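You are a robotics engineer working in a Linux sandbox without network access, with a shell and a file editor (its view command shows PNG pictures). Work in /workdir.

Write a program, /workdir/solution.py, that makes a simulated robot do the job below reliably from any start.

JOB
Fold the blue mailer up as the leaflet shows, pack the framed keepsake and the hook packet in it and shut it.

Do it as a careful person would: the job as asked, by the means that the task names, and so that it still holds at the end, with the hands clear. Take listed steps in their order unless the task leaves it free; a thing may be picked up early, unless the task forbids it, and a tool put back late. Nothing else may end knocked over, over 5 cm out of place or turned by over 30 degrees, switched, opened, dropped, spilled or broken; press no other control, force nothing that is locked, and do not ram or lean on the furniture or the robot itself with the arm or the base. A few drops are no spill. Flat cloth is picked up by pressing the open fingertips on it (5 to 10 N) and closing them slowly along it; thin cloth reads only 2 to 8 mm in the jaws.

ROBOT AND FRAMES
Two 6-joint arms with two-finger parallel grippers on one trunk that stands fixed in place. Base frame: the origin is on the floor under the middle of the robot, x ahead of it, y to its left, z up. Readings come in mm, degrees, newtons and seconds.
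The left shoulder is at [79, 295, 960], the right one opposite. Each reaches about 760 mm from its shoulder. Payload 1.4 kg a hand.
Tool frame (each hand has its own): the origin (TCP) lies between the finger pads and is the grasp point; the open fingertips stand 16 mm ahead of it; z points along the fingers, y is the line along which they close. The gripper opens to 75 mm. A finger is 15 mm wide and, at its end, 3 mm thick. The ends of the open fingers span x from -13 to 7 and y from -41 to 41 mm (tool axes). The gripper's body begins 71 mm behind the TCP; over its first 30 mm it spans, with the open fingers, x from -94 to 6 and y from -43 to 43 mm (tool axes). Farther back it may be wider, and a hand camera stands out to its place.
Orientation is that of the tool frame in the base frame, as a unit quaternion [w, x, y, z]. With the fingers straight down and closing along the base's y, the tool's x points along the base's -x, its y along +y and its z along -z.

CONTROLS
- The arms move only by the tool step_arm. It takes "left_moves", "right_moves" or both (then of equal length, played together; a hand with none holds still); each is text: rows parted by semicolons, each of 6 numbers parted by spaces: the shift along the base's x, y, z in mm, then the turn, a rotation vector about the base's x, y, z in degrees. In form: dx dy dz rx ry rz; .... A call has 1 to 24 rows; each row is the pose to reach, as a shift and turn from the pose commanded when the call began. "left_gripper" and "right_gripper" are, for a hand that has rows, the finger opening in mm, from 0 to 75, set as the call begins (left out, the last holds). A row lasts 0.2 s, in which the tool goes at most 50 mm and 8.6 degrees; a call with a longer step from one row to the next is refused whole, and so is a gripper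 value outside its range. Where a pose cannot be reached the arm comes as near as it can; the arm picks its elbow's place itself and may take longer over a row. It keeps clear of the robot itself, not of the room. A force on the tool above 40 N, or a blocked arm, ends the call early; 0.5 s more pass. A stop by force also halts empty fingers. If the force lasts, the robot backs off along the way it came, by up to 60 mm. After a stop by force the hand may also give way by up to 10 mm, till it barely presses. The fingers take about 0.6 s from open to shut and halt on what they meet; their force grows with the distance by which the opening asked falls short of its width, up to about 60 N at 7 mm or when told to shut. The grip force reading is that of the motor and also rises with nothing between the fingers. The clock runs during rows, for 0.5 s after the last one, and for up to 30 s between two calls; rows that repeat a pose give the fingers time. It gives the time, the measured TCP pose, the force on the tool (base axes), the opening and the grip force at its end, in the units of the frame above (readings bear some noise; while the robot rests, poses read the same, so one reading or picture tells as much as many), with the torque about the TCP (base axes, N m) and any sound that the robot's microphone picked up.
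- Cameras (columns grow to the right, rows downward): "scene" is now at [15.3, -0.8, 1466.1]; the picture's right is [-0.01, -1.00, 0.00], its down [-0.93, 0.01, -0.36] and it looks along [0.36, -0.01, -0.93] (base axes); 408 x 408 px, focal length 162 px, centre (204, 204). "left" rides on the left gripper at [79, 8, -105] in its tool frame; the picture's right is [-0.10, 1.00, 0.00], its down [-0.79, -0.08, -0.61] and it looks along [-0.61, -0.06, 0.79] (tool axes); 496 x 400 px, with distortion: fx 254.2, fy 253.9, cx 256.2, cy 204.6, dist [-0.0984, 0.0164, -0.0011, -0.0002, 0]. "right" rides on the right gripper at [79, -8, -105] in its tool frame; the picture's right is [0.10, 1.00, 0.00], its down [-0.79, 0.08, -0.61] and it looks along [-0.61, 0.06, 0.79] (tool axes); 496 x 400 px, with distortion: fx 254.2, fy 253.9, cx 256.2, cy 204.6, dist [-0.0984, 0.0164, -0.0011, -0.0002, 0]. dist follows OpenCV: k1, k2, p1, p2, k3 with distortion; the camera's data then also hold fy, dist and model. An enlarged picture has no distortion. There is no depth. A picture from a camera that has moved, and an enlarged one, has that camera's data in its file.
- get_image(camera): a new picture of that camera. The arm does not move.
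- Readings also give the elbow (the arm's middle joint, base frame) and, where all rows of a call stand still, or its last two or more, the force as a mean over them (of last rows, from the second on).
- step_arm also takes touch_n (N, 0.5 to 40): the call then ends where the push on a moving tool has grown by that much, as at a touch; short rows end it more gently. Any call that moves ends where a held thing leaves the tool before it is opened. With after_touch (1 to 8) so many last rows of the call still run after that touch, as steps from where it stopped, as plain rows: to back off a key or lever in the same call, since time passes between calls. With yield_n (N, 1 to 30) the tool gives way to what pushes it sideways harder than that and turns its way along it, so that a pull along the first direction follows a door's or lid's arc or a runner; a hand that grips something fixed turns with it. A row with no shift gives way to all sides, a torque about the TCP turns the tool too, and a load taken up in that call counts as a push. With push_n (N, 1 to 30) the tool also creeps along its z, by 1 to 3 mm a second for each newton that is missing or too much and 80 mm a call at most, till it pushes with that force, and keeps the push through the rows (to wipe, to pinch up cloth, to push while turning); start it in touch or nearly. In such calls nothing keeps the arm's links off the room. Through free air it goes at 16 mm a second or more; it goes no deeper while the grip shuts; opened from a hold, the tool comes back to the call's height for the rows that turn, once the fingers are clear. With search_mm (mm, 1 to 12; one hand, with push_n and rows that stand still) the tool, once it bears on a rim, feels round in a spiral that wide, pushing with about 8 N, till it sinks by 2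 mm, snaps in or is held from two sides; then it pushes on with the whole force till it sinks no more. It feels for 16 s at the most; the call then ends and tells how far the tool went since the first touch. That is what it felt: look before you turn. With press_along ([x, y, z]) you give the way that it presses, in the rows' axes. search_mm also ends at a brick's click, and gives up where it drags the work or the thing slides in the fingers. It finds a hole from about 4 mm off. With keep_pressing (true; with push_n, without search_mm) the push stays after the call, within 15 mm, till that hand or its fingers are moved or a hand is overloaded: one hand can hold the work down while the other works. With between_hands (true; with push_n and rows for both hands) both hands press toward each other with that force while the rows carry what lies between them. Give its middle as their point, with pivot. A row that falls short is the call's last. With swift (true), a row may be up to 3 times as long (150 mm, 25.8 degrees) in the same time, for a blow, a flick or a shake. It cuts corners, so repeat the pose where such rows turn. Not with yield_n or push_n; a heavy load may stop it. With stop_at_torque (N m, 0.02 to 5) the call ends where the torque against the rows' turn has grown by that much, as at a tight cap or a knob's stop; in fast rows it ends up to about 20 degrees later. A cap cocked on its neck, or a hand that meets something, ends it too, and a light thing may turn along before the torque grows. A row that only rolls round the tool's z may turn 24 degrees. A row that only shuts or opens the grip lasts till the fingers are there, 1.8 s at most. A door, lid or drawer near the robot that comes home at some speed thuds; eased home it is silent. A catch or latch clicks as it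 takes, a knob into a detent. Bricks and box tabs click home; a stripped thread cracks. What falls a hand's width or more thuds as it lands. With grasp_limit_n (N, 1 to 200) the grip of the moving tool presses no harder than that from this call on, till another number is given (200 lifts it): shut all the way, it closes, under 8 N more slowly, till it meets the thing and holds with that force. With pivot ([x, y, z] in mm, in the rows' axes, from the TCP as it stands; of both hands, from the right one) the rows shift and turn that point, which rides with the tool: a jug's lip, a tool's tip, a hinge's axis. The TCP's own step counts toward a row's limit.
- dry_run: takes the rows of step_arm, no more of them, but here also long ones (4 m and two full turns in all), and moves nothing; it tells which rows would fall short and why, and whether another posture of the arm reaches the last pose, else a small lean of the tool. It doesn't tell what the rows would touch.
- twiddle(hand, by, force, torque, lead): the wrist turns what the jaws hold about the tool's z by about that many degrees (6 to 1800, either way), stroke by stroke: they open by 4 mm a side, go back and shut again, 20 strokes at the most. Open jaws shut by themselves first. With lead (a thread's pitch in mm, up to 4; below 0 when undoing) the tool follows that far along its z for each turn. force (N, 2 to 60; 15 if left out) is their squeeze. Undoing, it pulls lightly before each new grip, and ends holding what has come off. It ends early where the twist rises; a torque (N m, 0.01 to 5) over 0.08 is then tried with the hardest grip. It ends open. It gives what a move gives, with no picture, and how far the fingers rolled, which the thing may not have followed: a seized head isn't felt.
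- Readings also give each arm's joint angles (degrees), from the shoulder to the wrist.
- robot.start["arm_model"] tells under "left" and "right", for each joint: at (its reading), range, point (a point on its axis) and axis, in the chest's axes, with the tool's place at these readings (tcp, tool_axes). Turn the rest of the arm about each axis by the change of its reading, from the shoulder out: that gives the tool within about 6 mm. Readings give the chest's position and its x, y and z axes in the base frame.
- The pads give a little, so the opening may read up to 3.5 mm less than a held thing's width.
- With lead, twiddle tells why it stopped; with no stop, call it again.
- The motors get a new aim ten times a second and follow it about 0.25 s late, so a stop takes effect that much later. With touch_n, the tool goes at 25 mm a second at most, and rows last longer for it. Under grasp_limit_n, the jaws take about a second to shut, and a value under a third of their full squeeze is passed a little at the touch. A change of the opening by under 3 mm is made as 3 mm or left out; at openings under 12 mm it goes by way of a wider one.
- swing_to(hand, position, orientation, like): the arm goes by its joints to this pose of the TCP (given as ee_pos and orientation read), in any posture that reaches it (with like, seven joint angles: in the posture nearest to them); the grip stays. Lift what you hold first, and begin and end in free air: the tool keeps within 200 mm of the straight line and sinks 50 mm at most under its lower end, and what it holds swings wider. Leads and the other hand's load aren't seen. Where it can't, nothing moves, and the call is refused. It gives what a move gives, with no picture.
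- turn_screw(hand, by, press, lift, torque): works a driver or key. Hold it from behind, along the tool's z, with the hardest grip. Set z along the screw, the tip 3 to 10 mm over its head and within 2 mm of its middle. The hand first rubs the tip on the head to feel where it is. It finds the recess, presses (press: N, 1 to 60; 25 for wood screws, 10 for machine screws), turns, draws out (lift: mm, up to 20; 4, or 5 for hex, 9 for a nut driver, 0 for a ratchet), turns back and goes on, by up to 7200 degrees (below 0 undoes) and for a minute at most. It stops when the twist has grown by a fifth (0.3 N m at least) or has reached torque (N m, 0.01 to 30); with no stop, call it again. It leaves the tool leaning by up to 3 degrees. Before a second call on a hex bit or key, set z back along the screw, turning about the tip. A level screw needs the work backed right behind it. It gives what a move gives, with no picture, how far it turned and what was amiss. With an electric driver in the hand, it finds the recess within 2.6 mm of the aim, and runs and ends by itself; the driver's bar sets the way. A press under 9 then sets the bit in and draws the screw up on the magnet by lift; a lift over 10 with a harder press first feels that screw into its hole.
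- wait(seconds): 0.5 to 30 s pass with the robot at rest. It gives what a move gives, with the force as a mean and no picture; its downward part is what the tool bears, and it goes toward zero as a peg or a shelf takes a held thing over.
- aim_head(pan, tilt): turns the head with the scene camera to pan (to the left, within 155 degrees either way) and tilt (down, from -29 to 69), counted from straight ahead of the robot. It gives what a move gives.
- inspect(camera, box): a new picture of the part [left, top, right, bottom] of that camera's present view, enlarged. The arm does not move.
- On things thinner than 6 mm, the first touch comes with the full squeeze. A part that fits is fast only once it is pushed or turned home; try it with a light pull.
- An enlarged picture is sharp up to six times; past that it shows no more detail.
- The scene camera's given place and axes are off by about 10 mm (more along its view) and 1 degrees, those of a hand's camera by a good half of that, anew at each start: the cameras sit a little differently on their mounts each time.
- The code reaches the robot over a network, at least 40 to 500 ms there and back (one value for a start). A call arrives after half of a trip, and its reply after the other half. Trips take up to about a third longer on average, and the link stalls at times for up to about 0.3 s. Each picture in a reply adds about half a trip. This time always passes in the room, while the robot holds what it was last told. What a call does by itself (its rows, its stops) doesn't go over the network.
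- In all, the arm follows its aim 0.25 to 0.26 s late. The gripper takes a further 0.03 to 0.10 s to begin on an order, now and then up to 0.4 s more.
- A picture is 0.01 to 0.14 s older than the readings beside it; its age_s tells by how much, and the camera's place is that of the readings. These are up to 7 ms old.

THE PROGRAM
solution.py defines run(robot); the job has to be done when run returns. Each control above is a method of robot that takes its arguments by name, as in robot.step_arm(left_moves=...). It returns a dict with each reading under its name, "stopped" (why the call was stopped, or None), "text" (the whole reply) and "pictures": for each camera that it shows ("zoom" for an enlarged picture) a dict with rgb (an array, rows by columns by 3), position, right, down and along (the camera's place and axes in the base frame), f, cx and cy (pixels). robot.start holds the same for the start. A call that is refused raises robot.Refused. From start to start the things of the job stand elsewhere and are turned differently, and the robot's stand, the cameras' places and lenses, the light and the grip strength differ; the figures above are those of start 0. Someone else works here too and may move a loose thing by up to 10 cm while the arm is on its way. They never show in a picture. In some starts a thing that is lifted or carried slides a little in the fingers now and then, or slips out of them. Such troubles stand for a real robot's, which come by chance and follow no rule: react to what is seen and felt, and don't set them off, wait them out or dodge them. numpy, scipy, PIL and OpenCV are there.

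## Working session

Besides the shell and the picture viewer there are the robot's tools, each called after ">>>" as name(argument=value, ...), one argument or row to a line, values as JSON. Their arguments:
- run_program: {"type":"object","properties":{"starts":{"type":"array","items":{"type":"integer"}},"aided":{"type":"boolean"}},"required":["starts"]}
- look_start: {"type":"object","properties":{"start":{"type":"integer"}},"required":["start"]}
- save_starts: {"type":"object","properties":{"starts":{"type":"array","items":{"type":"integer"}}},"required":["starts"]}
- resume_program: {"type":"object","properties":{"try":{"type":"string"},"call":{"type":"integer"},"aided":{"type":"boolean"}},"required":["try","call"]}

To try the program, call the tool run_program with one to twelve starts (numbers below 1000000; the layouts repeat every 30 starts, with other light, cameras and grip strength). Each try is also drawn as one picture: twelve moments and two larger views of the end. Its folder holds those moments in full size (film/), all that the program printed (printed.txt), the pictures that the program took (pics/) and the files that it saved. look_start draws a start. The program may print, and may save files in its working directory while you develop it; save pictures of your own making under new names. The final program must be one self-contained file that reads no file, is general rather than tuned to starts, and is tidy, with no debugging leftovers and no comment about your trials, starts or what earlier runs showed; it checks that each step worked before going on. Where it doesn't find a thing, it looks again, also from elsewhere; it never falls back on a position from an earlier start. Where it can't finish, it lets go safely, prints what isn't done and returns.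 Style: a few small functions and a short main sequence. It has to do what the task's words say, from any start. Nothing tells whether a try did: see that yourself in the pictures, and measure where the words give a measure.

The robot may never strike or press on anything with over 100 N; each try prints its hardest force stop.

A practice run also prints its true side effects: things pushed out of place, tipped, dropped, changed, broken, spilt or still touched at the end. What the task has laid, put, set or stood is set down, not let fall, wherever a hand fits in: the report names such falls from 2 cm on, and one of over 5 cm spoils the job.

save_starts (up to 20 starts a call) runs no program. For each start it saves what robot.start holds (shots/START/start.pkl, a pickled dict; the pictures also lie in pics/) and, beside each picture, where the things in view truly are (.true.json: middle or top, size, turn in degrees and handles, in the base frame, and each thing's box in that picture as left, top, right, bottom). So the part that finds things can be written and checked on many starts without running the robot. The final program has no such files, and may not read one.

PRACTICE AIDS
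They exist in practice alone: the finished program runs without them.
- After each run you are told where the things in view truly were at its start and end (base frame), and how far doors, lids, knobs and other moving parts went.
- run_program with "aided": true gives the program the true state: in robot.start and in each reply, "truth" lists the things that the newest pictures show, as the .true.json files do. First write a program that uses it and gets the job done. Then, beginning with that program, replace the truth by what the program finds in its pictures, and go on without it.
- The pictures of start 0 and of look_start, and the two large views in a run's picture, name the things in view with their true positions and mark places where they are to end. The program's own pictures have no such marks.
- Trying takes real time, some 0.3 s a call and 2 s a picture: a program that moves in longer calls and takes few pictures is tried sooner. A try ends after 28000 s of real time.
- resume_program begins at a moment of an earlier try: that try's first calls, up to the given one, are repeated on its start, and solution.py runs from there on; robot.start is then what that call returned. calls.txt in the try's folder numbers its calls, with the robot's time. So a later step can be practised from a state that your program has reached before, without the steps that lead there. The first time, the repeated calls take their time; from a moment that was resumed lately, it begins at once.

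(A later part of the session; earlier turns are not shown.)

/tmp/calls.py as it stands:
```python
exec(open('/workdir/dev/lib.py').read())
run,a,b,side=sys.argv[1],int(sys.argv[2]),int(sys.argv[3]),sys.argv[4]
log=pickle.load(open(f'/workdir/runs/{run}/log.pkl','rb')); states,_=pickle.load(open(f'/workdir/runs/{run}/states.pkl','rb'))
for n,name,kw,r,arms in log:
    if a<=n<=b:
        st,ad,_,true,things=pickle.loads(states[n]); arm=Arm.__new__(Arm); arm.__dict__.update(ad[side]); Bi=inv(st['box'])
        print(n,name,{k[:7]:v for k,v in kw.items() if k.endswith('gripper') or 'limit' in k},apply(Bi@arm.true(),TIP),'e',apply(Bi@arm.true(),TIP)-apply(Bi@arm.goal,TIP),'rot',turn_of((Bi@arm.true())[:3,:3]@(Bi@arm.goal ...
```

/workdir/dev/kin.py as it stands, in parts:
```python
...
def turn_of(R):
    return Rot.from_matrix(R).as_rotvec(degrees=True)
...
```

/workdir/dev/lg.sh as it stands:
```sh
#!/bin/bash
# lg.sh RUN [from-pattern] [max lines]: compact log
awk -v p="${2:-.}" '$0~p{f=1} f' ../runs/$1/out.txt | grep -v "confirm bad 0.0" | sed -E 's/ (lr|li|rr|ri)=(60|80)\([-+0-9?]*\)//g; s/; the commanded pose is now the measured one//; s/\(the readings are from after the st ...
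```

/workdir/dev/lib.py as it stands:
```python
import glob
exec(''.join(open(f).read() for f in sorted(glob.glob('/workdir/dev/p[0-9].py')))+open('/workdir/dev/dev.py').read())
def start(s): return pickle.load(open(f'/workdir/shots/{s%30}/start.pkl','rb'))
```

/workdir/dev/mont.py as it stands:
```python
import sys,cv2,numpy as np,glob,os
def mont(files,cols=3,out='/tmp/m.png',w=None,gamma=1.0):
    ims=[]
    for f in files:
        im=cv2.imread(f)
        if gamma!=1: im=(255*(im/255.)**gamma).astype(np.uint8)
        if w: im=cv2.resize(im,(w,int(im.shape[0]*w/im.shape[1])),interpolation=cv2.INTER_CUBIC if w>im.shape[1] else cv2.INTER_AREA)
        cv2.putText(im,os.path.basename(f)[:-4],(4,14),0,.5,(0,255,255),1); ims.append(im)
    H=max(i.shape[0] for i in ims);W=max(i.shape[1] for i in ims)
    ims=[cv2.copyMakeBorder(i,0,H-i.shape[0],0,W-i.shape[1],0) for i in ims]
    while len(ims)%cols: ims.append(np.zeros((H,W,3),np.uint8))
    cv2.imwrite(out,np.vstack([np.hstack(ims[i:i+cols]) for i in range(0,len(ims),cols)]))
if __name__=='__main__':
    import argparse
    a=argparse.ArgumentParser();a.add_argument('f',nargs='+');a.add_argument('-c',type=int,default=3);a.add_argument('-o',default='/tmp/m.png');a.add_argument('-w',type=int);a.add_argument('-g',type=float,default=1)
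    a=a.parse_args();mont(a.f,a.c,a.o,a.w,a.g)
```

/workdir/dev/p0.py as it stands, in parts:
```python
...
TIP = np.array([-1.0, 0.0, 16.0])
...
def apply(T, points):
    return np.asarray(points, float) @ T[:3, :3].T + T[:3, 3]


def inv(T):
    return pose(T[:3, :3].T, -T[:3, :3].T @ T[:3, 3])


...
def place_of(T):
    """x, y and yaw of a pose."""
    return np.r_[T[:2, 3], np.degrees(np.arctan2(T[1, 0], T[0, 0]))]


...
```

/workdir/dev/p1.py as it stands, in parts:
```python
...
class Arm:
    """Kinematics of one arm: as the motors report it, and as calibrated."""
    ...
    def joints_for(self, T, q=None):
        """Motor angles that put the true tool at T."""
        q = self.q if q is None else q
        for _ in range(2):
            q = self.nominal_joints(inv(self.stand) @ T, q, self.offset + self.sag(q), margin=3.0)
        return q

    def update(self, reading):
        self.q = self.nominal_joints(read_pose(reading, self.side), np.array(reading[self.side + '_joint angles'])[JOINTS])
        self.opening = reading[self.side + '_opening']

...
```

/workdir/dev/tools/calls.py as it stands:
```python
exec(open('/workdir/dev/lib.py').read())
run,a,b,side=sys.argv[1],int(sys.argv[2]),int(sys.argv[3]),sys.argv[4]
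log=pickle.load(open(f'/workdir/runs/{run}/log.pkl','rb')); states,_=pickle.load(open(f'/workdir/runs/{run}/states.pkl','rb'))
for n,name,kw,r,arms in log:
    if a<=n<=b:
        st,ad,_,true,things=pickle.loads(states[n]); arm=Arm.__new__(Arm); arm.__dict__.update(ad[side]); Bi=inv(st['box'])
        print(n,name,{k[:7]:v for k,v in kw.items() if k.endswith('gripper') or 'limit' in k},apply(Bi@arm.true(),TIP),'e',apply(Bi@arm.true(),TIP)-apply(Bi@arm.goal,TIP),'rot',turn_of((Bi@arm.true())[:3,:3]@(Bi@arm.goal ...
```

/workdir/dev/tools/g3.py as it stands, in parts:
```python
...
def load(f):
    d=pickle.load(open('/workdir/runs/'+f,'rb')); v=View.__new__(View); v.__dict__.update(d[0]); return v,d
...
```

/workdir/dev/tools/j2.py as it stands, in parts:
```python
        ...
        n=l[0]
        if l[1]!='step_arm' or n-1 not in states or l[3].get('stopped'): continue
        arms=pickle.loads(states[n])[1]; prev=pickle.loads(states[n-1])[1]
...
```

```bash
cd /workdir/dev; python3 /tmp/calls.py 047_start102 348 372 right ro rr ri rfe rbe F B | sed -E 's/ +/ /g; s/step_arm //' | cut -c1-190; echo; ./lg.sh 047_start95 'locking the right' 5 170
```

```text
348 {} [ -7.1 -242.1 169.8] e [ 2.9 -2.1 -0.1] rot [-0.3 -1.1 0.3] F [-6. -0. -2.] p [0. 0. 0.] o0 F=80 rfe=84 B=83 ro=21 rr=0 rbe=87 ri=0
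349 {'grasp_l': 200, 'right_g': 0} [ -7.9 -263.7 68.8] e [-1.9 -1.7 -1.2] rot [-0.3 0.3 -0.2] F [-0. 1. 3.] p [0. 0. 0.] o0 F=80 rfe=84 B=83 ro=21 rr=0 rbe=87 ri=0
350 {} [ -3.2 -216.6 19.8] e [2.8 0.4 1.8] rot [ 0.1 -0.3 -0.1] F [-4. -3. 4.] p [0. 0. 0.] o0 F=80 rfe=84 B=83 ro=21 rr=0 rbe=87 ri=0
351 {} [ -5.4 -119.2 110.3] e [ 0.6 -2. -1.8] rot [-0.6 0.2 -0.5] F [-4. -3. 3.] p [0. 0. 0.] o0 F=80 rfe=87 B=83 ro=79 rr=5 rbe=87 ri=4
352 {'right_g': 20} [ -5.3 -124.2 102.3] e [ 0.7 -2. -1.1] rot [-0.2 0.3 -0.5] F [ 0. -0. 4.] p [0. 0. 0.] o20 F=79 rfe=87 B=83 ro=80 rr=5 rbe=88 ri=4
353 {'right_g': 40} [ -5.1 -129.1 93.6] e [ 0.9 -1.9 -1.2] rot [-0.3 0.1 -0.2] F [0. 0. 3.] p [0. 0. 0.] o40 F=79 rfe=87 B=83 ro=80 rr=5 rbe=88 ri=4
354 {'right_g': 62} [ -5.8 -134.5 83.4] e [ 0.2 -1.8 -1.8] rot [-0.2 0.3 -0.1] F [-0. 1. 3.] p [0. 0. 0.] o62 F=79 rfe=87 B=83 ro=80 rr=5 rbe=88 ri=4
355 {'right_g': np.float64(64.28143205533404)} [ -1.8 -101.1 80.9] e [ 4.2 -2.2 2.4] rot [-0. -0.2 -0.8] F [-4. -4. 5.] p [0. 0. 0.] o65 F=79 rfe=90 B=83 ro=90 rr=12 rbe=90 ri=10
356 {'right_g': np.float64(62.89554987798831)} [ -1.7 -87.2 73.9] e [ 4.3 -1.3 4.8] rot [ 0.9 -0.7 -0.3] F [-0. -3. -3.] p [0. 0. 0.] o62 F=79 rfe=93 B=83 ro=91 rr=41 rbe=96 ri=13
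357 {'right_g': np.float64(58.17915379451294)} [ -2.2 -81.4 62.2] e [ 3.8 -1.9 5.4] rot [ 0. -0.4 -0.4] F [-6. -7. 2.] p [0. 0. 0.] o58 F=80 rfe=97 B=82 ro=91 rr=67 rbe=100 ri=13
358 {'right_g': np.float64(51.94858042850919)} [ -1.6 -78.4 53.2] e [4.4 0.8 9.8] rot [ 0.6 -0.9 -0.1] F [-6. -8. 3.] p [0. 0. 0.] o52 F=81 rfe=97 B=83 ro=90 rr=74 rbe=94 ri=28
359 {'right_g': np.float64(40.48299860865095)} [ -0.2 -83. 42.3] e [ 5.8 1.8 13.2] rot [ 0.4 -1.3 0.1] F [-6. -7. 5.] p [0. 0. 0.] o41 F=81 rfe=95 B=82 ro=91 rr=71 rbe=97 ri=56
360 {'right_g': 26} [ 0.2 -94.2 28.9] e [ 6.2 -2.2 6.9] rot [ 0. -1.6 -0.3] F [4. 5. 2.] p [ 0. 0. -3.] o24 F=82 rfe=89 B=83 ro=88 rr=70 rbe=89 ri=89
361 {'grasp_l': 45, 'right_g': 0} [ 0.4 -100.4 28.8] e [ 6.4 -0.4 3.8] rot [ 0. -1.2 -0.2] F [ 5. 6. -1.] p [0. 0. 0.] o8 F=83 rfe=89 B=83 ro=90 rr=67 rbe=89 ri=112
362 {'grasp_l': 200, 'right_g': 14} [ -3.8 -97.4 26. ] e [2.2 2.6 1. ] rot [ 0.6 -0.7 -0.2] F [2. 1. 3.] p [0. 0. 0.] o13 F=82 rfe=89 B=83 ro=89 rr=66 rbe=89 ri=108
363 {'grasp_l': 12, 'right_g': 0} [ -3.5 -98.7 26.2] e [2.5 1.3 1.2] rot [ 0.2 -0.7 0.1] F [-3. -4. 2.] p [0. 0. 0.] o9 F=83 rfe=89 B=83 ro=90 rr=67 rbe=89 ri=112
364 {} [ -5.2 -98.4 23.7] e [0.8 1.6 2.7] rot [ 0.2 -0.3 0.2] F [ 1. -1. 12.] p [ 0. 0. -8.] o9 F=83 rfe=89 B=83 ro=90 rr=67 rbe=89 ri=112
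365 {} [ -6.3 -98.8 21.8] e [-0.3 1.2 0.8] rot [ 0.1 -0.1 0.2] F [ 2. -0. 20.] p [ 0. 0. -14.] o9 F=83 rfe=89 B=83 ro=90 rr=67 rbe=89 ri=112
366 {} [ -8.4 -102.8 18.8] e [-2.4 -2.8 -2.2] rot [-0.3 0.7 -0.1] F [-0. -0. 24.] p [ 0. 0. -19.] o9 F=83 rfe=89 B=83 ro=90 rr=67 rbe=89 ri=112
367 {} [ -10.7 -102.6 13.9] e [-4.7 -2.6 -7.1] rot [-1.3 1. 0.2] F [-1. -1. 28.] p [ 0. 0. -24.] o9 F=83 rfe=89 B=83 ro=90 rr=68 rbe=89 ri=111
368 {} [ -1.1 -100.3 27.7] e [ 4.9 -0.3 2.7] rot [-0. -0.8 -0.3] F [-4. -4. -4.] p [0. 0. 0.] o9 F=83 rfe=89 B=83 ro=90 rr=68 rbe=89 ri=111
369 {'grasp_l': 200, 'right_g': 20} [ -3.6 -94.2 29.2] e [2.4 5.8 4.2] rot [ 1.1 -0.5 -0.4] F [ 6. 5. -2.] p [0. 0. 0.] o20 F=83 rfe=89 B=83 ro=89 rr=62 rbe=89 ri=102
370 {'grasp_l': 45, 'right_g': 0} [ -3. -100.8 27.2] e [ 3. -0.8 2.2] rot [-0.2 -0.5 -0.2] F [2. 3. 3.] p [0. 0. 0.] o8 F=82 rfe=89 B=83 ro=90 rr=65 rbe=89 ri=114
371 {'grasp_l': 200, 'right_g': 14} [ -4.6 -96.7 26. ] e [1.4 3.3 1. ] rot [ 0.5 -0.6 0.4] F [1. 0. 3.] p [0. 0. 0.] o14 F=82 rfe=89 B=83 ro=89 rr=64 rbe=89 ri=108
372 {'grasp_l': 16, 'right_g': 0} [ -3. -100.4 25.7] e [ 3. -0.4 0.7] rot [ 0.1 -0.6 0.1] F [-6. -6. 1.] p [0. 0. 0.] o9 F=82 rfe=89 B=83 ro=90 rr=65 rbe=89 ri=114

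== locking the right wall 331
#343 nudged | d(-2 0 0) B=88 ro=21 | r [70.3 -85.5 39.9] e[0.4 0.4 -1.6] F[11 0 -3] o0 p[-1 0 0]
#348 nudged | d(-2 0 0) F=91 B=84 | r [-65. -84.3 40.5] e[-5. 1.7 -1.5] F[-6 -2 3] o0 p[1 0 0]
 NOTE 376 heard: click, click
#379 clicks 2 | d(-2 0 0) F=88 B=88 rfe=90 rbe=90? ro=90 rr=80? ri=99
```

```bash
cd /workdir/runs; python3 ../dev/mont.py 047_start102/v331.png 047_start102/v393.png 047_start98/v312.png 047_start107/v508.png -c 4 -w 400
```

```text
(no output)
```

View /tmp/m.png

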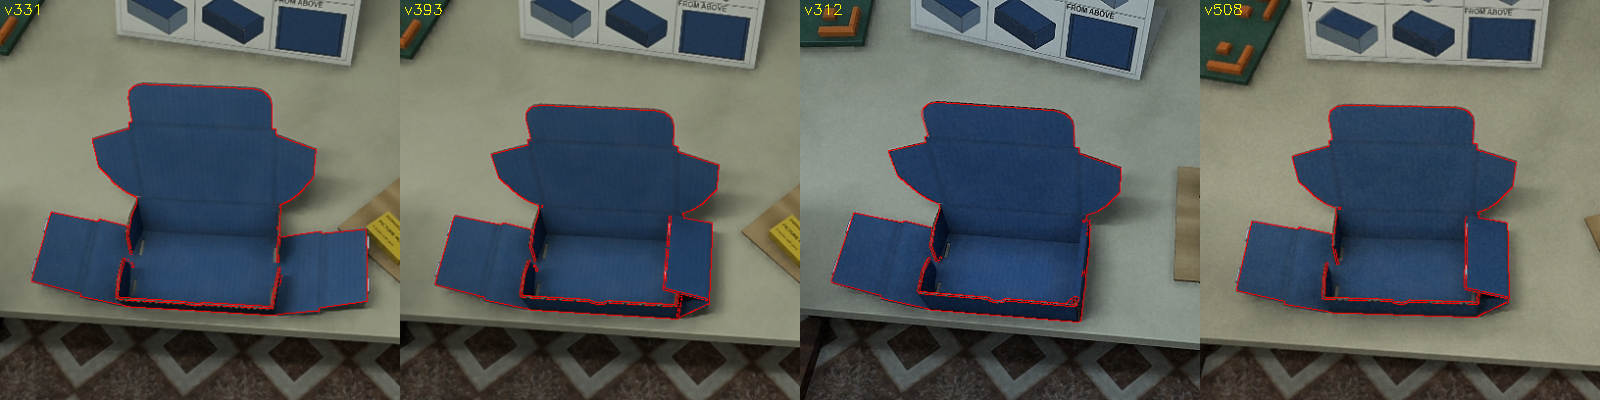

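```bash
cd /workdir/dev; cat > tools/k1.py <<'EOF'
exec(open('/workdir/dev/lib.py').read())
import glob
for run in sorted(glob.glob('/workdir/runs/'+sys.argv[1])):
    log=pickle.load(open(run+'/log.pkl','rb')); states,_=pickle.load(open(run+'/states.pkl','rb'))
    out=[];last=-99
    for i,(n,name,kw,r,arms) in enumerate(log):
        if kw.get('grasp_limit_n')==45:
            side='left' if 'left_gripper' in kw else 'right'
            if n-last>15: out.append('\n %s %s@%d '%(run[-8:],side[0],n))
            last=n
            def st(n):
                t=pickle.loads(states[n])[3]; return '%d/%d'%(t[side+' rim'],t[side+' inner'])
            t=pickle.loads(states[n])[3]
            s='[F%.1f B%.1f %s'%(t['front'],t['back'],st(n))
            for m in log[i+1:i+7]:
                c=m[3]['text'].count('click')
                if c: s+=' c%d@+%d'%(c,m[0]-n)
            if r['text'].count('click'): s+=' c%d@0'%r['text'].count('click')
            out.append(s+' >'+st(n+6)+']')
    print(''.join(out),end='')
EOF
python3 tools/k1.py '04[027]_*'
```

```text
 _start41 r@381 [F83.2 B84.5 69/110 c2@+4 >80/99]
 _start41 l@415 [F87.5 B87.5 72/108 c2@+2 >80/98]
 _start44 r@372 [F84.4 B84.9 68/111 >79/100]
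 _start44 l@409 [F87.6 B87.7 72/107 c2@+4 >81/97]
 _start56 r@372 [F86.4 B83.5 70/110 c2@+4 >82/97]
 _start56 l@409 [F88.0 B87.8 75/94 c2@+4 >82/96]
 _start60 r@311 [F84.4 B84.5 69/111 >73/107][F84.3 B84.4 75/104 c2@+4 >80/99]
 _start60 l@358 [F87.2 B87.2 71/108 c2@+4 >80/98]
 _start68 r@316 [F83.7 B84.1 68/111 c2@+5 >80/100]
 _start68 l@365 [F87.5 B87.5 72/108 c2@+2 >81/98]
 _start71 r@308 [F84.2 B84.8 69/111 c2@+3 >80/99]
 _start71 l@339 [F87.0 B87.0 70/109 c2@+4 >80/98]
 _start74 r@361 [F85.3 B85.5 69/110 c2@+5 >81/98]
 _start74 l@394 [F87.4 B87.5 71/108 c2@+4 >80/99]
 _start82 r@303 [F83.5 B83.8 69/110 c2@+6 >81/99]
 _start82 l@348 [F87.8 B87.8 72/107 c2@+2 >80/98]
 start102 r@361 [F83.0 B83.1 67/112 >68/111][F82.9 B83.1 65/114 >65/114][F82.9 B83.0 64/115 >65/114]
 start102 r@435 [F82.0 B83.2 58/121 >63/116][F82.8 B83.2 63/116 >62/116][F82.7 B83.1 62/117 >63/116]
 start102 r@497 [F81.9 B83.2 57/121 >60/118][F82.6 B83.2 61/118 >62/117][F82.6 B83.1 62/117 >62/117]
 start105 r@353 [F83.2 B84.6 69/110 c2@+6 >81/99]
 start105 l@387 [F87.3 B87.3 71/108 c2@+3 >80/98]
 start107 r@476 [F82.9 B82.9 67/112 >67/112][F83.0 B83.0 65/114 >67/112][F83.0 B83.0 66/113 >66/113]
 start107 r@551 [F82.3 B82.3 60/119 >60/119][F82.7 B82.7 62/117 >63/115][F82.8 B82.8 63/116 >63/115]
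 start107 r@612 [F82.1 B82.2 59/120 >61/118][F82.7 B82.7 61/118 >62/117][F82.7 B82.7 62/117 >63/116]
 start108 r@337 [F84.9 B85.1 69/110 >70/104][F84.8 B85.0 70/110 c2@+5 >81/99]
 start108 l@390 [F87.3 B87.3 71/108 c2@+4 >80/98]
 start111 r@365 [F84.0 B84.5 69/110 c2@+4 >80/99]
 start111 l@397 [F87.5 B87.5 72/108 c2@+4 >80/98]
 start113 r@276 [F83.5 B84.6 69/110 >78/101][F83.8 B84.6 80/100 c2@+4 >80/99]
 start113 l@321 [F87.2 B87.2 71/108 c2@+2 >80/98]
 start116 r@355 [F85.3 B83.3 68/111 c2@+5 >80/100]
 start116 l@389 [F87.4 B87.4 71/108 c2@+4 >80/98]
 _start91 r@322 [F85.5 B84.9 70/110 c2@+4 >79/99]
 _start91 l@354 [F87.7 B87.7 73/107 c2@+2 >80/98]
 _start95 r@363 [F85.6 B85.7 68/111 >78/101][F84.7 B83.9 79/101 c2@+4 >79/99]
 _start95 l@408 [F87.6 B87.6 72/108 c2@+2 >81/98]
 _start98 r@280 [F83.2 B83.4 69/110 >73/106][F83.5 B83.5 73/107 >75/105][F83.6 B83.6 74/106 >75/104]
 _start98 r@348 [F83.5 B83.5 71/108 >69/110][F83.1 B83.3 68/111 >69/110][F83.2 B83.2 68/111 >69/110]
 _start98 r@409 [F82.6 B83.1 63/116 >67/112][F83.1 B83.1 68/111 >72/108][F83.1 B83.3 68/111 >68/111]
```

```bash
cd /workdir/dev; cat > tools/k2.py <<'EOF'
exec(open('/workdir/dev/lib.py').read())
import glob
for run in sorted(glob.glob('/workdir/runs/'+sys.argv[1])):
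    log=pickle.load(open(run+'/log.pkl','rb')); states,_=pickle.load(open(run+'/states.pkl','rb'))
    for i,(n,name,kw,r,arms) in enumerate(log):
        if name=='wait' and kw['seconds']==9:
            side='left' if 'left_moves' in log[i-1][2] else 'right'
            st,ad,_,true,things=pickle.loads(states[n]); arm=Arm.__new__(Arm); arm.__dict__.update(ad[side]); Bi=inv(st['box'])
            m=things['blue mailer']; q=arm.joints_for(arm.goal)
            print(run[-3:],side[0],np.round(place_of(st['box'])).astype(int),'e',apply(Bi@arm.true(),TIP)-apply(Bi@arm.goal,TIP),'rot',turn_of((Bi@arm.true())[:3,:3]@(Bi@arm.goal)[:3,:3].T),'F',np.round(r[side+'_ft_force']).astype(int),'o%.1f'%arm.opening,'ang',true['front' if side=='left' else 'back'],'tilt',m['tilt'],'lim',np.round(np.minimum(q-arm.low,arm.high-q)).astype(int)[2:])
EOF
python3 tools/k2.py '047_*' | sed -E 's/ +/ /g; s/\[ /[/g' | sort -k2,2 -s; cat plan.py; cat /tmp/t9.py
```

```text
102 l [419 188 1] e [11.7 -8. 1.5] rot [4. -13.3 10.8] F [-13 -3 10] o2.8 ang 135.0 tilt 0 lim [60 3 45 40]
105 l [404 159 -4] e [-13. -9.2 7.7] rot [5.2 -10.4 10.8] F [-8 -2 7] o2.9 ang 137.5 tilt 2 lim [70 3 47 44]
107 l [397 93 -4] e [1.3 -9.4 11.6] rot [5.1 -7.1 9.7] F [-8 -1 5] o2.4 ang 139.5 tilt 3 lim [60 3 39 48]
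108 l [393 161 3] e [-9. -6.4 4.4] rot [2.7 -6.2 5.9] F [-7 -2 6] o2.6 ang 141.2 tilt 1 lim [70 3 42 41]
111 l [394 97 -6] e [-8.3 -7.7 3.8] rot [3.1 -8. 8.7] F [-8 -1 5] o2.6 ang 139.9 tilt 1 lim [63 3 39 47]
113 l [437 94 -1] e [-6.9 -9.1 3.6] rot [2.2 -9.1 10.8] F [-8 -2 5] o2.7 ang 139.1 tilt 1 lim [51 3 37 54]
116 l [398 88 3] e [-5.3 -5.3 2.1] rot [0.9 -3.9 4.7] F [-7 -2 5] o2.6 ang 142.2 tilt 1 lim [62 3 34 49]
t91 l [396 102 6] e [-4.9 -3.5 4.5] rot [1.1 -2.9 5.3] F [-8 -2 6] o2.7 ang 142.5 tilt 2 lim [64 3 34 46]
t95 l [395 174 0] e [-10.5 -12.2 8.4] rot [4.4 -6.9 10.4] F [-8 -1 7] o2.7 ang 140.7 tilt 3 lim [69 3 45 39]
t98 l [429 219 2] e [-11.6 -10.4 8.8] rot [5.9 -11.8 11.1] F [-6 -1 7] o2.9 ang 136.7 tilt 2 lim [62 3 47 41]
102 r [416 190 0] e [-1.1 3.2 4.5] rot [1.1 -0.1 0.8] F [1 0 5] o2.1 ang 142.4 tilt 12 lim [54 37 55 29]
105 r [391 153 0] e [-1.6 3.2 5.7] rot [1.4 -0.2 0.9] F [0 -1 7] o2.3 ang 142.9 tilt 11 lim [42 33 53 29]
107 r [398 99 2] e [5. -1.1 4.4] rot [0.2 -0.9 -0.4] F [2 -1 5] o2.1 ang 140.6 tilt 15 lim [39 35 43 21]
108 r [389 165 3] e [-1.6 4.8 6.9] rot [1.4 0.1 1.2] F [1 -2 6] o2.0 ang 143.4 tilt 12 lim [47 39 49 26]
111 r [390 103 0] e [-0.2 5.7 8.8] rot [1.5 0.9 0.7] F [0 -2 7] o2.2 ang 143.6 tilt 9 lim [36 34 45 20]
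113 r [431 94 1] e [-1.8 5.3 6.6] rot [1.4 -0.3 1. ] F [2 -1 7] o2.1 ang 143.9 tilt 11 lim [48 42 41 11]
116 r [396 93 4] e [2.5 -0.7 1.4] rot [0.2 -0.6 -0.2] F [1 0 5] o2.1 ang 140.9 tilt 13 lim [42 39 42 18]
t91 r [389 108 2] e [-2.6 6.3 8.7] rot [2. -0.1 1.6] F [0 -2 8] o2.2 ang 143.8 tilt 11 lim [39 38 46 22]
t95 r [394 175 1] e [0.1 3.6 7.4] rot [1.6 -0.7 0.6] F [1 -2 5] o2.2 ang 143.0 tilt 12 lim [49 38 52 29]
t98 r [427 221 1] e [-3.9 3.3 3. ] rot [0.8 0.3 1.1] F [1 0 6] o2.1 ang 142.4 tilt 11 lim [61 41 54 32]
exec(open('/workdir/dev/lib.py').read())
import json
def truth(s):
    d=json.load(open(f'/workdir/shots/{s%30}/pics/000_scene.true.json')); return {t['name']:t for t in d['things']}
if __name__=='__main__':
  ims=[]
  for s in range(30):
    st=start(s); v=View(st['pictures']['scene']); tr=truth(s)
    im=v.from_above((100,-650),(850,1350),0.19,740)[::-1,::-1,::-1].copy()
    im=(255*(im/255.)**0.75).astype(np.uint8)
    px=lambda p:(int(im.shape[1]-1-(p[1]+650)*.19),int(im.shape[0]-1-(p[0]-100)*.19))
    m=tr['blue mailer']; B=flat_pose(*m['centre'][:2],m['yaw']+90)
    for n,p in PANELS.items(): cv2.polylines(im,[np.array([px(apply(B,(*q,0))) for q in p[3]])],True,(255,255,0),1)
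    b=tr.get('goods board')
    if b:
        G=flat_pose(*b['centre'][:2],b['yaw']); cv2.polylines(im,[np.array([px(apply(G,(a*70,c*100,0))) for a,c in((1,1),(1,-1),(-1,-1),(-1,1))])],True,(0,0,255),1)
    cv2.circle(im,px((380,0)),2,(0,255,255),-1)
    cv2.putText(im,str(s),(3,14),0,.5,(0,255,255),1); ims.append(im)
    print(s,m['centre'][:2],m['yaw']+90,b and (b['centre'][:2],b['yaw']),[n for n in tr if not n.startswith(('blue','goods','hook','framed'))])
  cv2.imwrite('/tmp/m.png',np.vstack([np.hstack(ims[i:i+5]) for i in range(0,30,5)]))
exec(open('/workdir/dev/geo.py').read())
def confirm(rig): pass
def pinch(rig,side): rig.arms[side].opening=2
Z={n:0 for n in PANELS}
BUILT={**Z,'front':90,'back':90,**{f'{s} {n}':90 for s in SIDES for n in ('front ear','back ear','outer','rim','inner')}}
W={**BUILT,'left wing':86,'right wing':86}
for b in eval(sys.argv[1]):
    print(b)
    for name,ang,after,f in (('wingR',BUILT,{'right wing':86},lambda r:fold_wing(r,'right')),('wingL',{**BUILT,'right wing':86},W,lambda r:fold_wing(r,'left')),('tuck',W,{'tuck':62},crease_tuck),('shut',{**W,'tuck':62},{'lid':88,'tuck':90},shut_lid),("side",{**W,"tuck":90,"lid":88},{},lambda r:come(r,"left",tool(r,(0,190,125),hand(-90,0,50))))):
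        print(' ',name); r=Dry(b,ang,ignore=tuple(PANELS),limit=5); f(r); r.angles.update(after); r.ignore=(); r.limit=25; print('  park'); park(r)
```

```bash
cd /workdir/dev; for s in 91 111; do echo "--- $s"; ./lg.sh 047_start$s 'right wing in' 24 215; done
```

```text
--- 91
== folding the right wing in 434
#442 pinch 2.4 | d(2 -2 1) | l [62. 25.4 170.1] e[0.3 0.4 1.2] F[-7 5 0] o2
 STOP 453 stopped in row 4 (right hand): the held thing left the tool
#458 held | d(1 -4 1) rw=23 | r [54.5 -69.1 125.9] e[-0.8 -3.8 0.5] F[-8 -2 2] o17 | l [60.8 26. 169.6] e[-0.9 1. 0.8] F[-2 1 5] o2
#464 look bad 0.001 at [392 62 3] moved [-0.1 -2.6 1.] err [-1.3 1.3 0.2] | L=4(+5?) T=-3(-3?) rw=39(+1?)
== folding the right wing in 464
#471 pinch 2.2 | rw=38 | l [58.7 24.2 169.6] e[-0.7 -0.8 0.9] F[7 -3 1] o2
#484 held | d(-3 -1 1) rw=21 | r [51.3 -68.4 122.8] e[-2.5 -3.1 -2.2] F[-8 0 0] o16 | l [58. 27.6 168.4] e[-1.5 2.6 -0.4] F[-5 2 0] o2
#490 look bad 0.002 at [389 62 4] moved [-3.5 0.1 0.9] err [-1.6 1.1 0.] | L=4(+5?) T=-4(-4?) rw=38(+1?)
position [388.6 61.5 4.1] -> [396. 56. 0.] edge 247
#494 confirm bad 0.119 moved [-0.1 0.1 0.] err [-1.7 1.2 0.]
#496 pinch 2.7 | rw=37? | l [-64.1 38.9 41.8] e[-1.2 -0.3 0.9] F[-4 4 2] o3
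#501 look bad 0.003 at [395 57 1] moved [-1.5 1. 0.8] err [-2.3 0.7 0.8] | 
== folding the right wing in 501
#509 pinch 2.2 | | l [60.3 24.8 168.4] e[1.3 -0.2 -0.4] F[-8 3 -1] o2
#523 held | d(-2 -1 0) rw=22 | r [51.5 -68. 124.2] e[-2. -2.7 -0.8] F[-8 -1 1] o17 | l [58.1 25.6 168.7] e[-1. 0.6 -0.1] F[-8 3 -1] o2
#529 look bad 0.002 at [392 58 2] moved [-2.6 0.6 0.7] err [-1.8 1.2 0.6] | L=4(+5?) T=-4(-4?) rw=38(+1?)
== folding the right wing in 529
#538 pinch 2.2 | d(2 -1 -1) rw=37 | l [61. 25.9 169.] e[1.8 0.9 0.2] F[4 -3 0] o2
#554 held | rw=22 | r [53.1 -68.4 124.4] e[-0.6 -3.1 -0.6] F[-7 0 2] o17 | l [60. 27. 167.8] e[0.7 2. -1.] F[-5 2 0] o2
#560 look bad 0.002 at [392 58 2] moved [0. 0.8 0.5] err [-1.6 1. 0.1] | L=5(+5?) T=-4(-4?) rw=38(+1?)
The job is not done; it failed at: folding the right wing in
#560 | d(2 -1 0) F=90? B=90? lfe=90 lbe=90 lo=90 lr=81 li=98 rfe=90? rbe=90? ro=90? rr=80? ri=99? rw=37?
real 1651 s
--- 111
== folding the right wing in 476
#485 pinch 2.4 | d(-2 0 0) | l [62.6 25.6 169.4] e[-0.2 0.6 0.6] F[8 -5 2] o2
 STOP 497 stopped in row 3 (right hand): the held thing left the tool
#502 held | d(-2 0 -1) rw=156 | r [55.6 -64.8 126.6] e[-0.3 0.5 1.1] F[-7 0 1] o17 | l [61.7 24.6 169.6] e[-1. -0.4 0.8] F[5 -3 1] o2
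#508 look bad 0.000 at [396 60 1] moved [1.4 0.2 0.4] err [2.2 -0.1 0.1] | L=3(+3?) T=-2(-1?) rw=93(+0?)
== folding the left wing in 508
#516 pinch 2.2 | d(6 1 -1) rw=93 | r [61.1 -26.5 167.2] e[-1.3 -1.5 -1.6] F[6 4 0] o2
#532 held | d(-2 6 -1) L=-2 lw=26 | l [56. 64.4 128.6] e[0.2 -0.9 3.1] F[-6 -2 2] o17 | r [55.5 -20.8 166.7] e[-6.9 4.2 -2.2] F[0 1 -2] o2
#539 look bad 0.001 at [398 65 1] moved [1.5 5.5 -0.6] err [2.5 -0.5 0.5] | L=1(+3?) T=0(+0?) lw=28(+2)
== folding the left wing in 539
#548 pinch 33.6 | d(27 7 -5) tilt 6 z 9 L=1 T=2 | r [67.8 -25.8 171.] e[2.9 -0.8 2.1] F[3 3 -3] o34
Trying again: the right hand did not get hold of the card
#552 look bad 0.004 at [425 72 -4] moved [27.5 6.5 -5.4] err [2.4 0.8 0.2] | L=3(+3?) T=2(+1?) lw=29(+3)
position [425.1 72.4 -4.4] -> [396. 56. 0.] edge 203
#558 pinch 2.6 | | l [-62.4 39.2 40.8] e[0.5 0. -0.1] F[-4 1 0] o3
#563 look bad 0.001 at [399 59 1] moved [3.1 3.1 1.3] err [3. 0.1 -0.1] | 
== folding the left wing in 563
#572 pinch 2.2 | d(4 1 -2) | r [59.1 -23.4 176.] e[-2.7 1.6 7.2] F[-5 -3 0] o2
#589 held | d(7 4 0) B=91 T=-1 lw=24 | l [59.5 64. 128.3] e[4.1 -1.3 2.9] F[-3 -1 2] o17 | r [58.5 -20.2 175.6] e[-3.3 4.8 6.8] F[0 0 6] o2
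#596 look bad 0.002 at [409 64 1] moved [10.5 4.7 -0.7] err [2.3 0. 0.2] | L=3(+3?) T=0(+0?) lw=26(+3)
position [409.5 64. 0.6] -> [396. 56. 0.] edge 203
#600 confirm bad 0.122 moved [-0.6 -0.2 0.4] err [1.7 -0.2 0.6]
#602 pinch 2.6 | tilt 1 z 1 | l [-62.2 39.5 41.7] e[0.7 0.3 0.8] F[0 0 4] o3
#607 look bad 0.001 at [403 59 1] moved [7.1 3.4 1.5] err [3. -0.6 0.1] | 
```

```bash
cd /workdir/dev; for s in 113 116 105; do echo "--- $s"; ./lg.sh 047_start$s 'creasing' 24 190; done
```

```text
--- 113
== creasing the tuck flap 478
#495 pinch 2.1 | L=0 T=2 lw=92 | l [54.7 4. 199.2] e[-2.5 1.9 -2.9] F[-8 2 1] o2
#500 held | B=84 L=-16 T=110 | l [93.6 5.8 178.] e[3. 3.7 4.1] F[-5 1 6] o2 p[3 0 -3] | r [-14.9 -98.5 65.7] e[-2.9 1.5 1.7] F[-5 -5 15] o0 p[0 0 -9]
#509 look bad 0.007 at [434 62 1] moved [0.7 0.9 0.2] err [2. 0.3 -0.] | L=3(+5?) T=63(-2?)
== shutting the lid 509
#539 pressed | d(-2 1 1) B=91 L=39 T=118 | l [-3.8 -4.6 75.1] e[52.1 -3.8 12.7] F[2 3 15] o75 p[1 0 -13]
#548 look bad 0.003 at [391 68 21] moved [-43. 6. 20.1] err [3.9 0.2 -1.9] | L=23(+6) T=84(+0)
== shutting the lid 548
The job is not done; it failed at: shutting the lid, with the mailer too near the edge of the table
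#548 | d(-4 0 2) F=90? B=91? L=17 T=84 lfe=90 lbe=90 lo=90 lr=81 li=98 lw=92 rfe=90? rbe=90? ro=90? rr=82? ri=97? rw=92?
real 1591 s
--- 116
== creasing the tuck flap 553
#568 pinch 2.1 | L=-2 | l [60.3 1.6 201.5] e[-1.2 -0.5 -0.8] F[-7 3 0] o2
#573 held | d(0 1 -2) tilt 1 z 1 B=84 L=-14 T=106 | l [92.3 2.5 176.4] e[1.8 0.4 2.5] F[-5 1 6] o2 p[3 0 -3] | r [-17.1 -99.8 62.4] e[-5.1 0.2 -1.6] F[-1 -2 13] o0 p[0 0 -9]
#582 look bad 0.004 at [393 57 0] moved [2.2 1.5 -0.4] err [1.6 -0.6 0.1] | L=6(+5?) T=61(-2?)
== shutting the lid 582
#612 pressed | B=91? L=92 T=88 | l [-49.8 2. 59.5] e[6.1 2.8 -3.] F[-1 -1 16] o75 p[1 0 -13]
#621 look bad 0.007 at [392 58 0] moved [-0.9 0.7 -0.1] err [-1.3 -0.9 0.] | L=80(-3?) T=81(-15?)
#624 look bad 0.003 at [392 53 -1] moved [-0.5 -5. -0.3] err [-1.8 -5.9 -0.3] | L=84(+1) T=81(-15)
== shutting the lid 626
#643 pressed | | l [-56.5 5. 60.1] e[-0.6 5.8 -2.3] F[-1 -2 18] o75 p[1 0 -13]
#652 look bad 0.024 at [396 59 0] moved [3.6 1.7 0.3] err [1.4 -0.3 0.4] | L=90(+8?) T=80(-16?)
#655 look bad 0.002 at [393 54 0] moved [-2.8 -5. -0.3] err [-1.4 -5.3 0.1] | L=84(+2) T=80(-16)
== shutting the lid 657
#674 pressed | | l [-58.6 5.7 60.3] e[-2.7 6.5 -2.1] F[-3 0 17] o75 p[1 0 -13]
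#683 look bad 0.022 at [396 60 0] moved [0.4 0.5 0.1] err [1.7 -0.8 0.4] | L=90(+8?) T=90(-6?)
#686 look bad 0.000 at [393 55 -1] moved [-3.1 -5.3 -0.6] err [-1.3 -6. -0.1] | L=84(+2) T=90(-6)
== shutting the lid 688
#703 pressed | d(-2 1 0) | l [-57.4 4.9 60.2] e[-1.5 5.7 -2.2] F[-2 -1 17] o75 p[1 0 -13]
#712 look bad 0.007 at [394 60 0] moved [-2.1 0.3 0.] err [-1.3 -0.5 0.5] | L=73(-10?) T=77(-19?)
#715 look bad 0.002 at [393 55 -1] moved [-0.8 -4.9 -0.7] err [-2. -5.4 -0.3] | L=84(+2) T=77(-19)
The job is not done; it failed at: shutting the lid
#717 | F=89? B=91? L=83? T=96? lfe=90 lbe=90 lo=90 lr=80 li=99 lw=91 rfe=90? rbe=90? ro=90? rr=81? ri=98? rw=92?
real 1961 s
--- 105
== creasing the tuck flap 533
#546 pinch 2.1 | d(2 1 0) L=-2 lw=95 | l [62.7 2.3 202.8] e[-0.3 0.2 0.5] F[-6 2 1] o2
#551 held | d(4 1 0) B=85 L=-18 T=109 | l [94.3 3.6 171.8] e[3.7 1.5 -2.1] F[-3 2 8] o2 p[3 0 -3] | r [-16.2 -100.6 63.] e[-4.2 -0.6 -1.] F[-3 -4 13] o0 p[0 0 -9]
#560 look bad 0.006 at [398 71 1] moved [1.8 1.9 0.3] err [-2.5 -1.1 0.] | L=3(+6?) T=62(-2?)
== shutting the lid 560
#590 pressed | d(4 1 0) B=91? L=92 T=88 | l [-48.5 1.4 60.5] e[7.4 2.2 -1.9] F[-3 2 15] o75 p[1 0 -13]
#599 look bad 0.007 at [398 72 1] moved [-0.4 1.2 -0.3] err [-5. -0.9 -0.3] | L=68(-21?) T=63(-27?)
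#602 look bad 0.000 at [395 66 0] moved [-2.3 -6. -0.6] err [-7.3 -6.9 -0.9] | L=90(+1) T=63(-27)
#603 | d(5 1 0) F=89? B=91? L=89? T=90? lfe=90 lbe=90 lo=90 lr=80 li=99 lw=95 rfe=90? rbe=90? ro=90? rr=81? ri=98? rw=92?
real 1710 s
```

```bash
cd /workdir/dev; c() { python3 /tmp/calls.py "$@" | sed -E "s/ +/ /g; s/step_arm //; s/\{[^}]*\} //; s/\[ /[/g; s/\.\]/]/g; s/\. / /g" | cut -c1-150; }; echo 91; c 047_start91 472 484 right rw L; echo 111; c 047_start111 518 532 left lw L; echo 113; c 047_start113 521 541 left L T lw rw B; echo; c 047_start116 610 621 left L T
```

```text
91
472 [119.2 -226.9 154.5] e [-0.6 -1.6 -2.2] rot [-0.9 0.8 -0.1] F [-10 2 -1] p [0 0 0] o62 L=0 rw=37
473 [119.4 -136.9 127.8] e [-0.5 -0.6 1.1] rot [-0 0.2 -0.1] F [8 -1 -0] p [0 0 0] o62 L=0 rw=37
474 wait [119.4 -136.9 127.8] e [-0.5 -0.6 1.1] rot [-0 0.2 -0.1] F [6 -1 -1] p [0 0 0] o62 L=0 rw=37
475 [77.3 -136.8 120.3] e [-6.6 -0.5 -5 ] rot [-0.2 2.1 -0.2] F [9 -2 -1] p [-1 0 0] o62 L=0 rw=37
476 [55.6 -127.8 122.8] e [-9.3 3.5 -1.8] rot [0.1 2 0.5] F [5 -1 -1] p [-2 1 0] o62 L=0 rw=53
477 [42.9 -113.6 122.3] e [-10.1 5.6 -1.8] rot [0.7 1.8 1.1] F [6 -1 -2] p [-1 2 0] o62 L=0 rw=50
478 [40.3 -91 126.6] e [-6.6 10.2 2.8] rot [1.7 0.6 1.7] F [6 -1 -0] p [-1 3 0] o62 L=0 rw=50
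479 [45 -75 127.8] e [-1 8.3 4 ] rot [1.7 -1 1.7] F [-1 -2 2] p [1 3 0] o62 L=0 rw=50
480 [53.5 -60.6 131.7] e [5.5 6.7 7.8] rot [1.7 -2.8 1.2] F [-6 -3 1] p [1 3 0] o62 L=0 rw=50
481 [43.2 -65.1 123.2] e [0.9 0.2 -0.9] rot [0.4 -0.3 -0 ] F [7 0 -2] p [0 0 0] o40 L=0 rw=37
482 [47.5 -67.7 122.4] e [-1.8 -2.4 -2.3] rot [-0.4 0.4 -0.3] F [-8 -1 1] p [0 0 0] o26 L=0 rw=33
483 [51.2 -68.5 122.8] e [-2.6 -3.2 -2.2] rot [-0.5 0.9 -0.4] F [-9 -2 2] p [0 0 0] o16 L=0 rw=21
484 wait [51.3 -68.4 122.8] e [-2.5 -3.1 -2.2] rot [-0.4 0.9 -0.2] F [-8 -0 0] p [0 0 0] o16 L=0 rw=21
111
518 [120 224.9 152.1] e [-1.8 -0.4 -3.8] rot [1 0.9 -0.1] F [-8 -4 -2] p [0 0 0] o62 lw=1 L=0
519 [121.6 136.7 123 ] e [-0.2 0.4 -3 ] rot [0.3 0.2 0.2] F [1 1 2] p [0 0 0] o62 lw=1 L=0
520 wait [122 136.7 123 ] e [0.1 0.4 -3 ] rot [0.3 0.1 0.3] F [0 1 2] p [0 0 0] o62 lw=1 L=0
521 [120.7 135.9 124.1] e [-1.2 -0.4 -1.9] rot [-0 0.2 -0.4] F [-9 -3 1] p [0 0 0] o62 lw=1 L=0
522 [121.9 135.8 124.5] e [0 -0.5 -1.5] rot [0.2 -0.1 0 ] F [8 4 -1] p [0 0 0] o62 lw=1 L=0
523 [89.6 138.1 121.8] e [3.8 1.8 -3.8] rot [0.1 -0.8 -0.3] F [8 3 -3] p [-1 -0 0] o62 lw=16 L=0
524 [69.7 131 123.2] e [2.8 -0.3 -2.1] rot [0.1 -1 -0.3] F [8 5 -2] p [-1 -1 0] o62 lw=35 L=-1
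525 [54.9 118 126 ] e [0.1 -1.2 0.8] rot [-0.1 -0.2 -0.2] F [7 3 -1] p [-1 -2 0] o62 lw=59 L=0
526 [46.4 97.6 125.4] e [-2.5 -3.7 0.2] rot [-0.6 0.8 -0.4] F [7 4 -2] p [-0 -3 0] o62 lw=30 L=-1
527 [49.6 75.8 128.9] e [1.8 -7.4 3.7] rot [-0.8 -1.2 -1 ] F [7 3 -1] p [1 -3 0] o62 lw=30 L=0
528 [55 61.1 130.5] e [5.1 -6.2 5.4] rot [-1.2 -2.1 -1 ] F [5 3 -2] p [2 -2 0] o62 lw=30 L=-1
529 [48.3 62.9 130 ] e [4 -2.4 4.8] rot [-0.7 -1.2 -0.2] F [5 2 -0] p [0 0 0] o40 lw=32 L=0
530 [53.6 66 128.9] e [2.3 0.7 3.5] rot [-0.1 -0.8 -0 ] F [-5 -3 0] p [0 0 0] o26 lw=30 L=-1
531 [55.5 64.5 128.6] e [-0.3 -0.8 3.1] rot [0.2 -0.1 -0.3] F [-7 -2 3] p [0 0 0] o17 lw=26 L=-1
532 wait [56 64.4 128.6] e [0.2 -0.9 3.1] rot [0.1 -0.2 -0.3] F [-6 -2 2] p [0 0 0] o17 lw=26 L=-1
113
521 [62.8 0 206.7] e [-0.8 0.8 -0.1] rot [-2.8 -5.9 0.5] F [-2 1 -1] p [0 0 0] o60 B=90 lw=92 L=-2 T=65 rw=91
522 wait [62.8 0 206.7] e [-0.8 0.8 -0.1] rot [-2.8 -5.9 0.5] F [-1 1 1] p [0 0 0] o60 B=90 lw=92 L=-2 T=65 rw=91
523 [44.2 -0.1 190.4] e [2.6 0.7 3 ] rot [-1.4 -2.2 0.7] F [10 -4 5] p [0 0 -1] o60 B=90 lw=92 L=3 T=80 rw=91
524 [21.1 0.9 170.7] e [6 1.7 2 ] rot [-0.1 -1.5 0.6] F [10 -3 4] p [1 -0 -2] o60 B=91 lw=92 L=14 T=93 rw=91
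525 [-4.4 1.5 144.5] e [0.9 2.3 -0.1] rot [0.1 -0.2 0.6] F [8 -3 5] p [1 -0 -3] o60 B=91 lw=92 L=31 T=97 rw=91
526 [-11.6 1.2 124.1] e [6.4 2 3.6] rot [0.1 -1.1 0.7] F [6 -2 4] p [2 -0 -3] o60 B=91 lw=92 L=33 T=109 rw=91
527 [-9.8 1.3 121.8] e [12.8 2.1 3.2] rot [0 -2.6 0.9] F [6 -4 3] p [3 0 -2] o50 B=91 lw=92 L=35 T=120 rw=91
528 [-7 1.4 120.2] e [15.4 2.2 6.1] rot [0.3 -3.2 0.9] F [5 -2 4] p [4 0 -3] o45 B=91 lw=92 L=35 T=128 rw=91
529 [-2.5 1.2 118.5] e [19.5 2 8.4] rot [0 -3.9 1.2] F [5 -3 3] p [4 0 -3] o41 B=91 lw=92 L=33 T=136 rw=91
530 [3 0.5 118.1] e [25.3 1.3 13.1] rot [-0.3 -5.5 1.9] F [6 -3 3] p [4 0 -3] o38 B=91 lw=92 L=29 T=141 rw=91
531 [1.9 -0.3 113.4] e [29.3 0.5 20.7] rot [-1.2 -6.7 2.4] F [6 -2 2] p [5 0 -3] o38 B=91 lw=92 L=31 T=140 rw=91
532 [-0.8 -0.4 105.3] e [30.4 0.4 25.6] rot [-1.3 -7 2.2] F [1 2 6] p [5 0 -2] o38 B=91 lw=92 L=37 T=140 rw=91
533 [-7.2 -0.8 100.3] e [29.5 -0 23.9] rot [-0.1 -7.6 1.8] F [-1 4 7] p [-1 -0 -4] o50 B=91 lw=92 L=35 T=120 rw=91
534 [-8.8 -1.2 102 ] e [35.4 -0.4 26.3] rot [0.3 -9 1.4] F [-2 3 8] p [-1 -0 -4] o59 B=91 lw=92 L=32 T=105 rw=91
535 [-18.3 -2 96.3] e [36.3 -1.2 22.1] rot [0.4 -9 0.5] F [-4 4 9] p [-0 -0 -4] o75 B=91 lw=92 L=37 T=93 rw=91
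536 [-12 -2.7 90.6] e [43.6 -1.9 20.9] rot [0.6 -10.5 -0.3] F [-2 3 10] p [-0 -0 -6] o75 B=91 lw=92 L=35 T=102 rw=91
537 [-5.8 -3.2 82.7] e [50.1 -2.4 17.4] rot [0.1 -11.3 -0.2] F [-2 3 12] p [0 0 -9] o75 B=91 lw=92 L=36 T=111 rw=91
538 [-3.8 -4.6 75.3] e [52.1 -3.8 12.9] rot [-0.1 -12.1 -0.2] F [2 2 15] p [1 0 -13] o75 B=91 lw=92 L=39 T=117 rw=91
539 wait [-3.8 -4.6 75.1] e [52.1 -3.8 12.7] rot [-0.1 -12.2 -0.1] F [2 3 15] p [1 0 -13] o75 B=91 lw=92 L=39 T=117 rw=91
540 [-4.4 -4.7 77.6] e [51.5 -3.9 15.1] rot [-0.2 -11.8 0.3] F [3 3 3] p [0 0 0] o75 B=91 lw=92 L=38 T=117 rw=91
541 [-53.5 3.3 183.1] e [2.4 4 0.6] rot [-0.3 0.1 0.5] F [-1 0 -4] p [0 0 0] o75 B=91 lw=92 L=17 T=83 rw=91

610 [-50.6 2.2 60.6] e [5.3 3 -4.8] rot [1.2 -1.3 -0.1] F [-5 2 7] p [0 -0 -9] o75 L=91 T=88
611 [-50.3 2.1 59.6] e [5.6 2.9 -2.9] rot [1.2 -1.5 -0.1] F [-1 -0 16] p [1 -0 -13] o75 L=91 T=88
612 wait [-49.8 2 59.5] e [6.1 2.8 -3 ] rot [1.1 -1.6 -0.1] F [-1 -1 16] p [1 -0 -13] o75 L=91 T=88
613 [-50.3 -0 63.3] e [5.5 0.8 0.8] rot [0.2 -1.1 0.5] F [-0 -0 -4] p [0 0 0] o75 L=91 T=88
614 [-56.4 -0.8 181.3] e [-0.5 -0 -1.1] rot [-0.1 0.2 0.1] F [0 0 -4] p [0 0 0] o75 L=82 T=96
615 [-8.8 240.1 169.8] e [1.2 0.1 -0.2] rot [0.2 -0.4 -0 ] F [-3 -3 -1] p [0 0 0] o75 L=82 T=96
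616 [-8.6 239.9 170 ] e [1.4 -0.1 0 ] rot [0.2 -0.4 -0 ] F [-4 -2 0] p [0 0 0] o75 L=82 T=96
617 [-8.6 240 170 ] e [1.4 -0 0 ] rot [0.2 -0.4 -0 ] F [-5 -3 0] p [0 0 0] o75 L=82 T=96
618 [-8.6 239.9 170 ] e [1.4 -0.1 0 ] rot [0.2 -0.4 -0 ] F [-5 -3 0] p [0 0 0] o75 L=82 T=96
619 wait [-8.6 239.9 170 ] e [1.4 -0.1 0 ] rot [0.2 -0.4 -0 ] F [-5 -3 0] p [0 0 0] o75 L=82 T=96
620 [-120.2 437.3 171.8] e [0.8 -0.9 0.3] rot [0 -0.1 0.1] F [0 -0 -2] p [0 0 0] o75 L=82 T=96
621 inspect [-120.2 437.3 171.8] e [0.8 -0.9 0.3] rot [0 -0.1 0.1] F [0] p [0 0 0] o75 L=82 T=96
```

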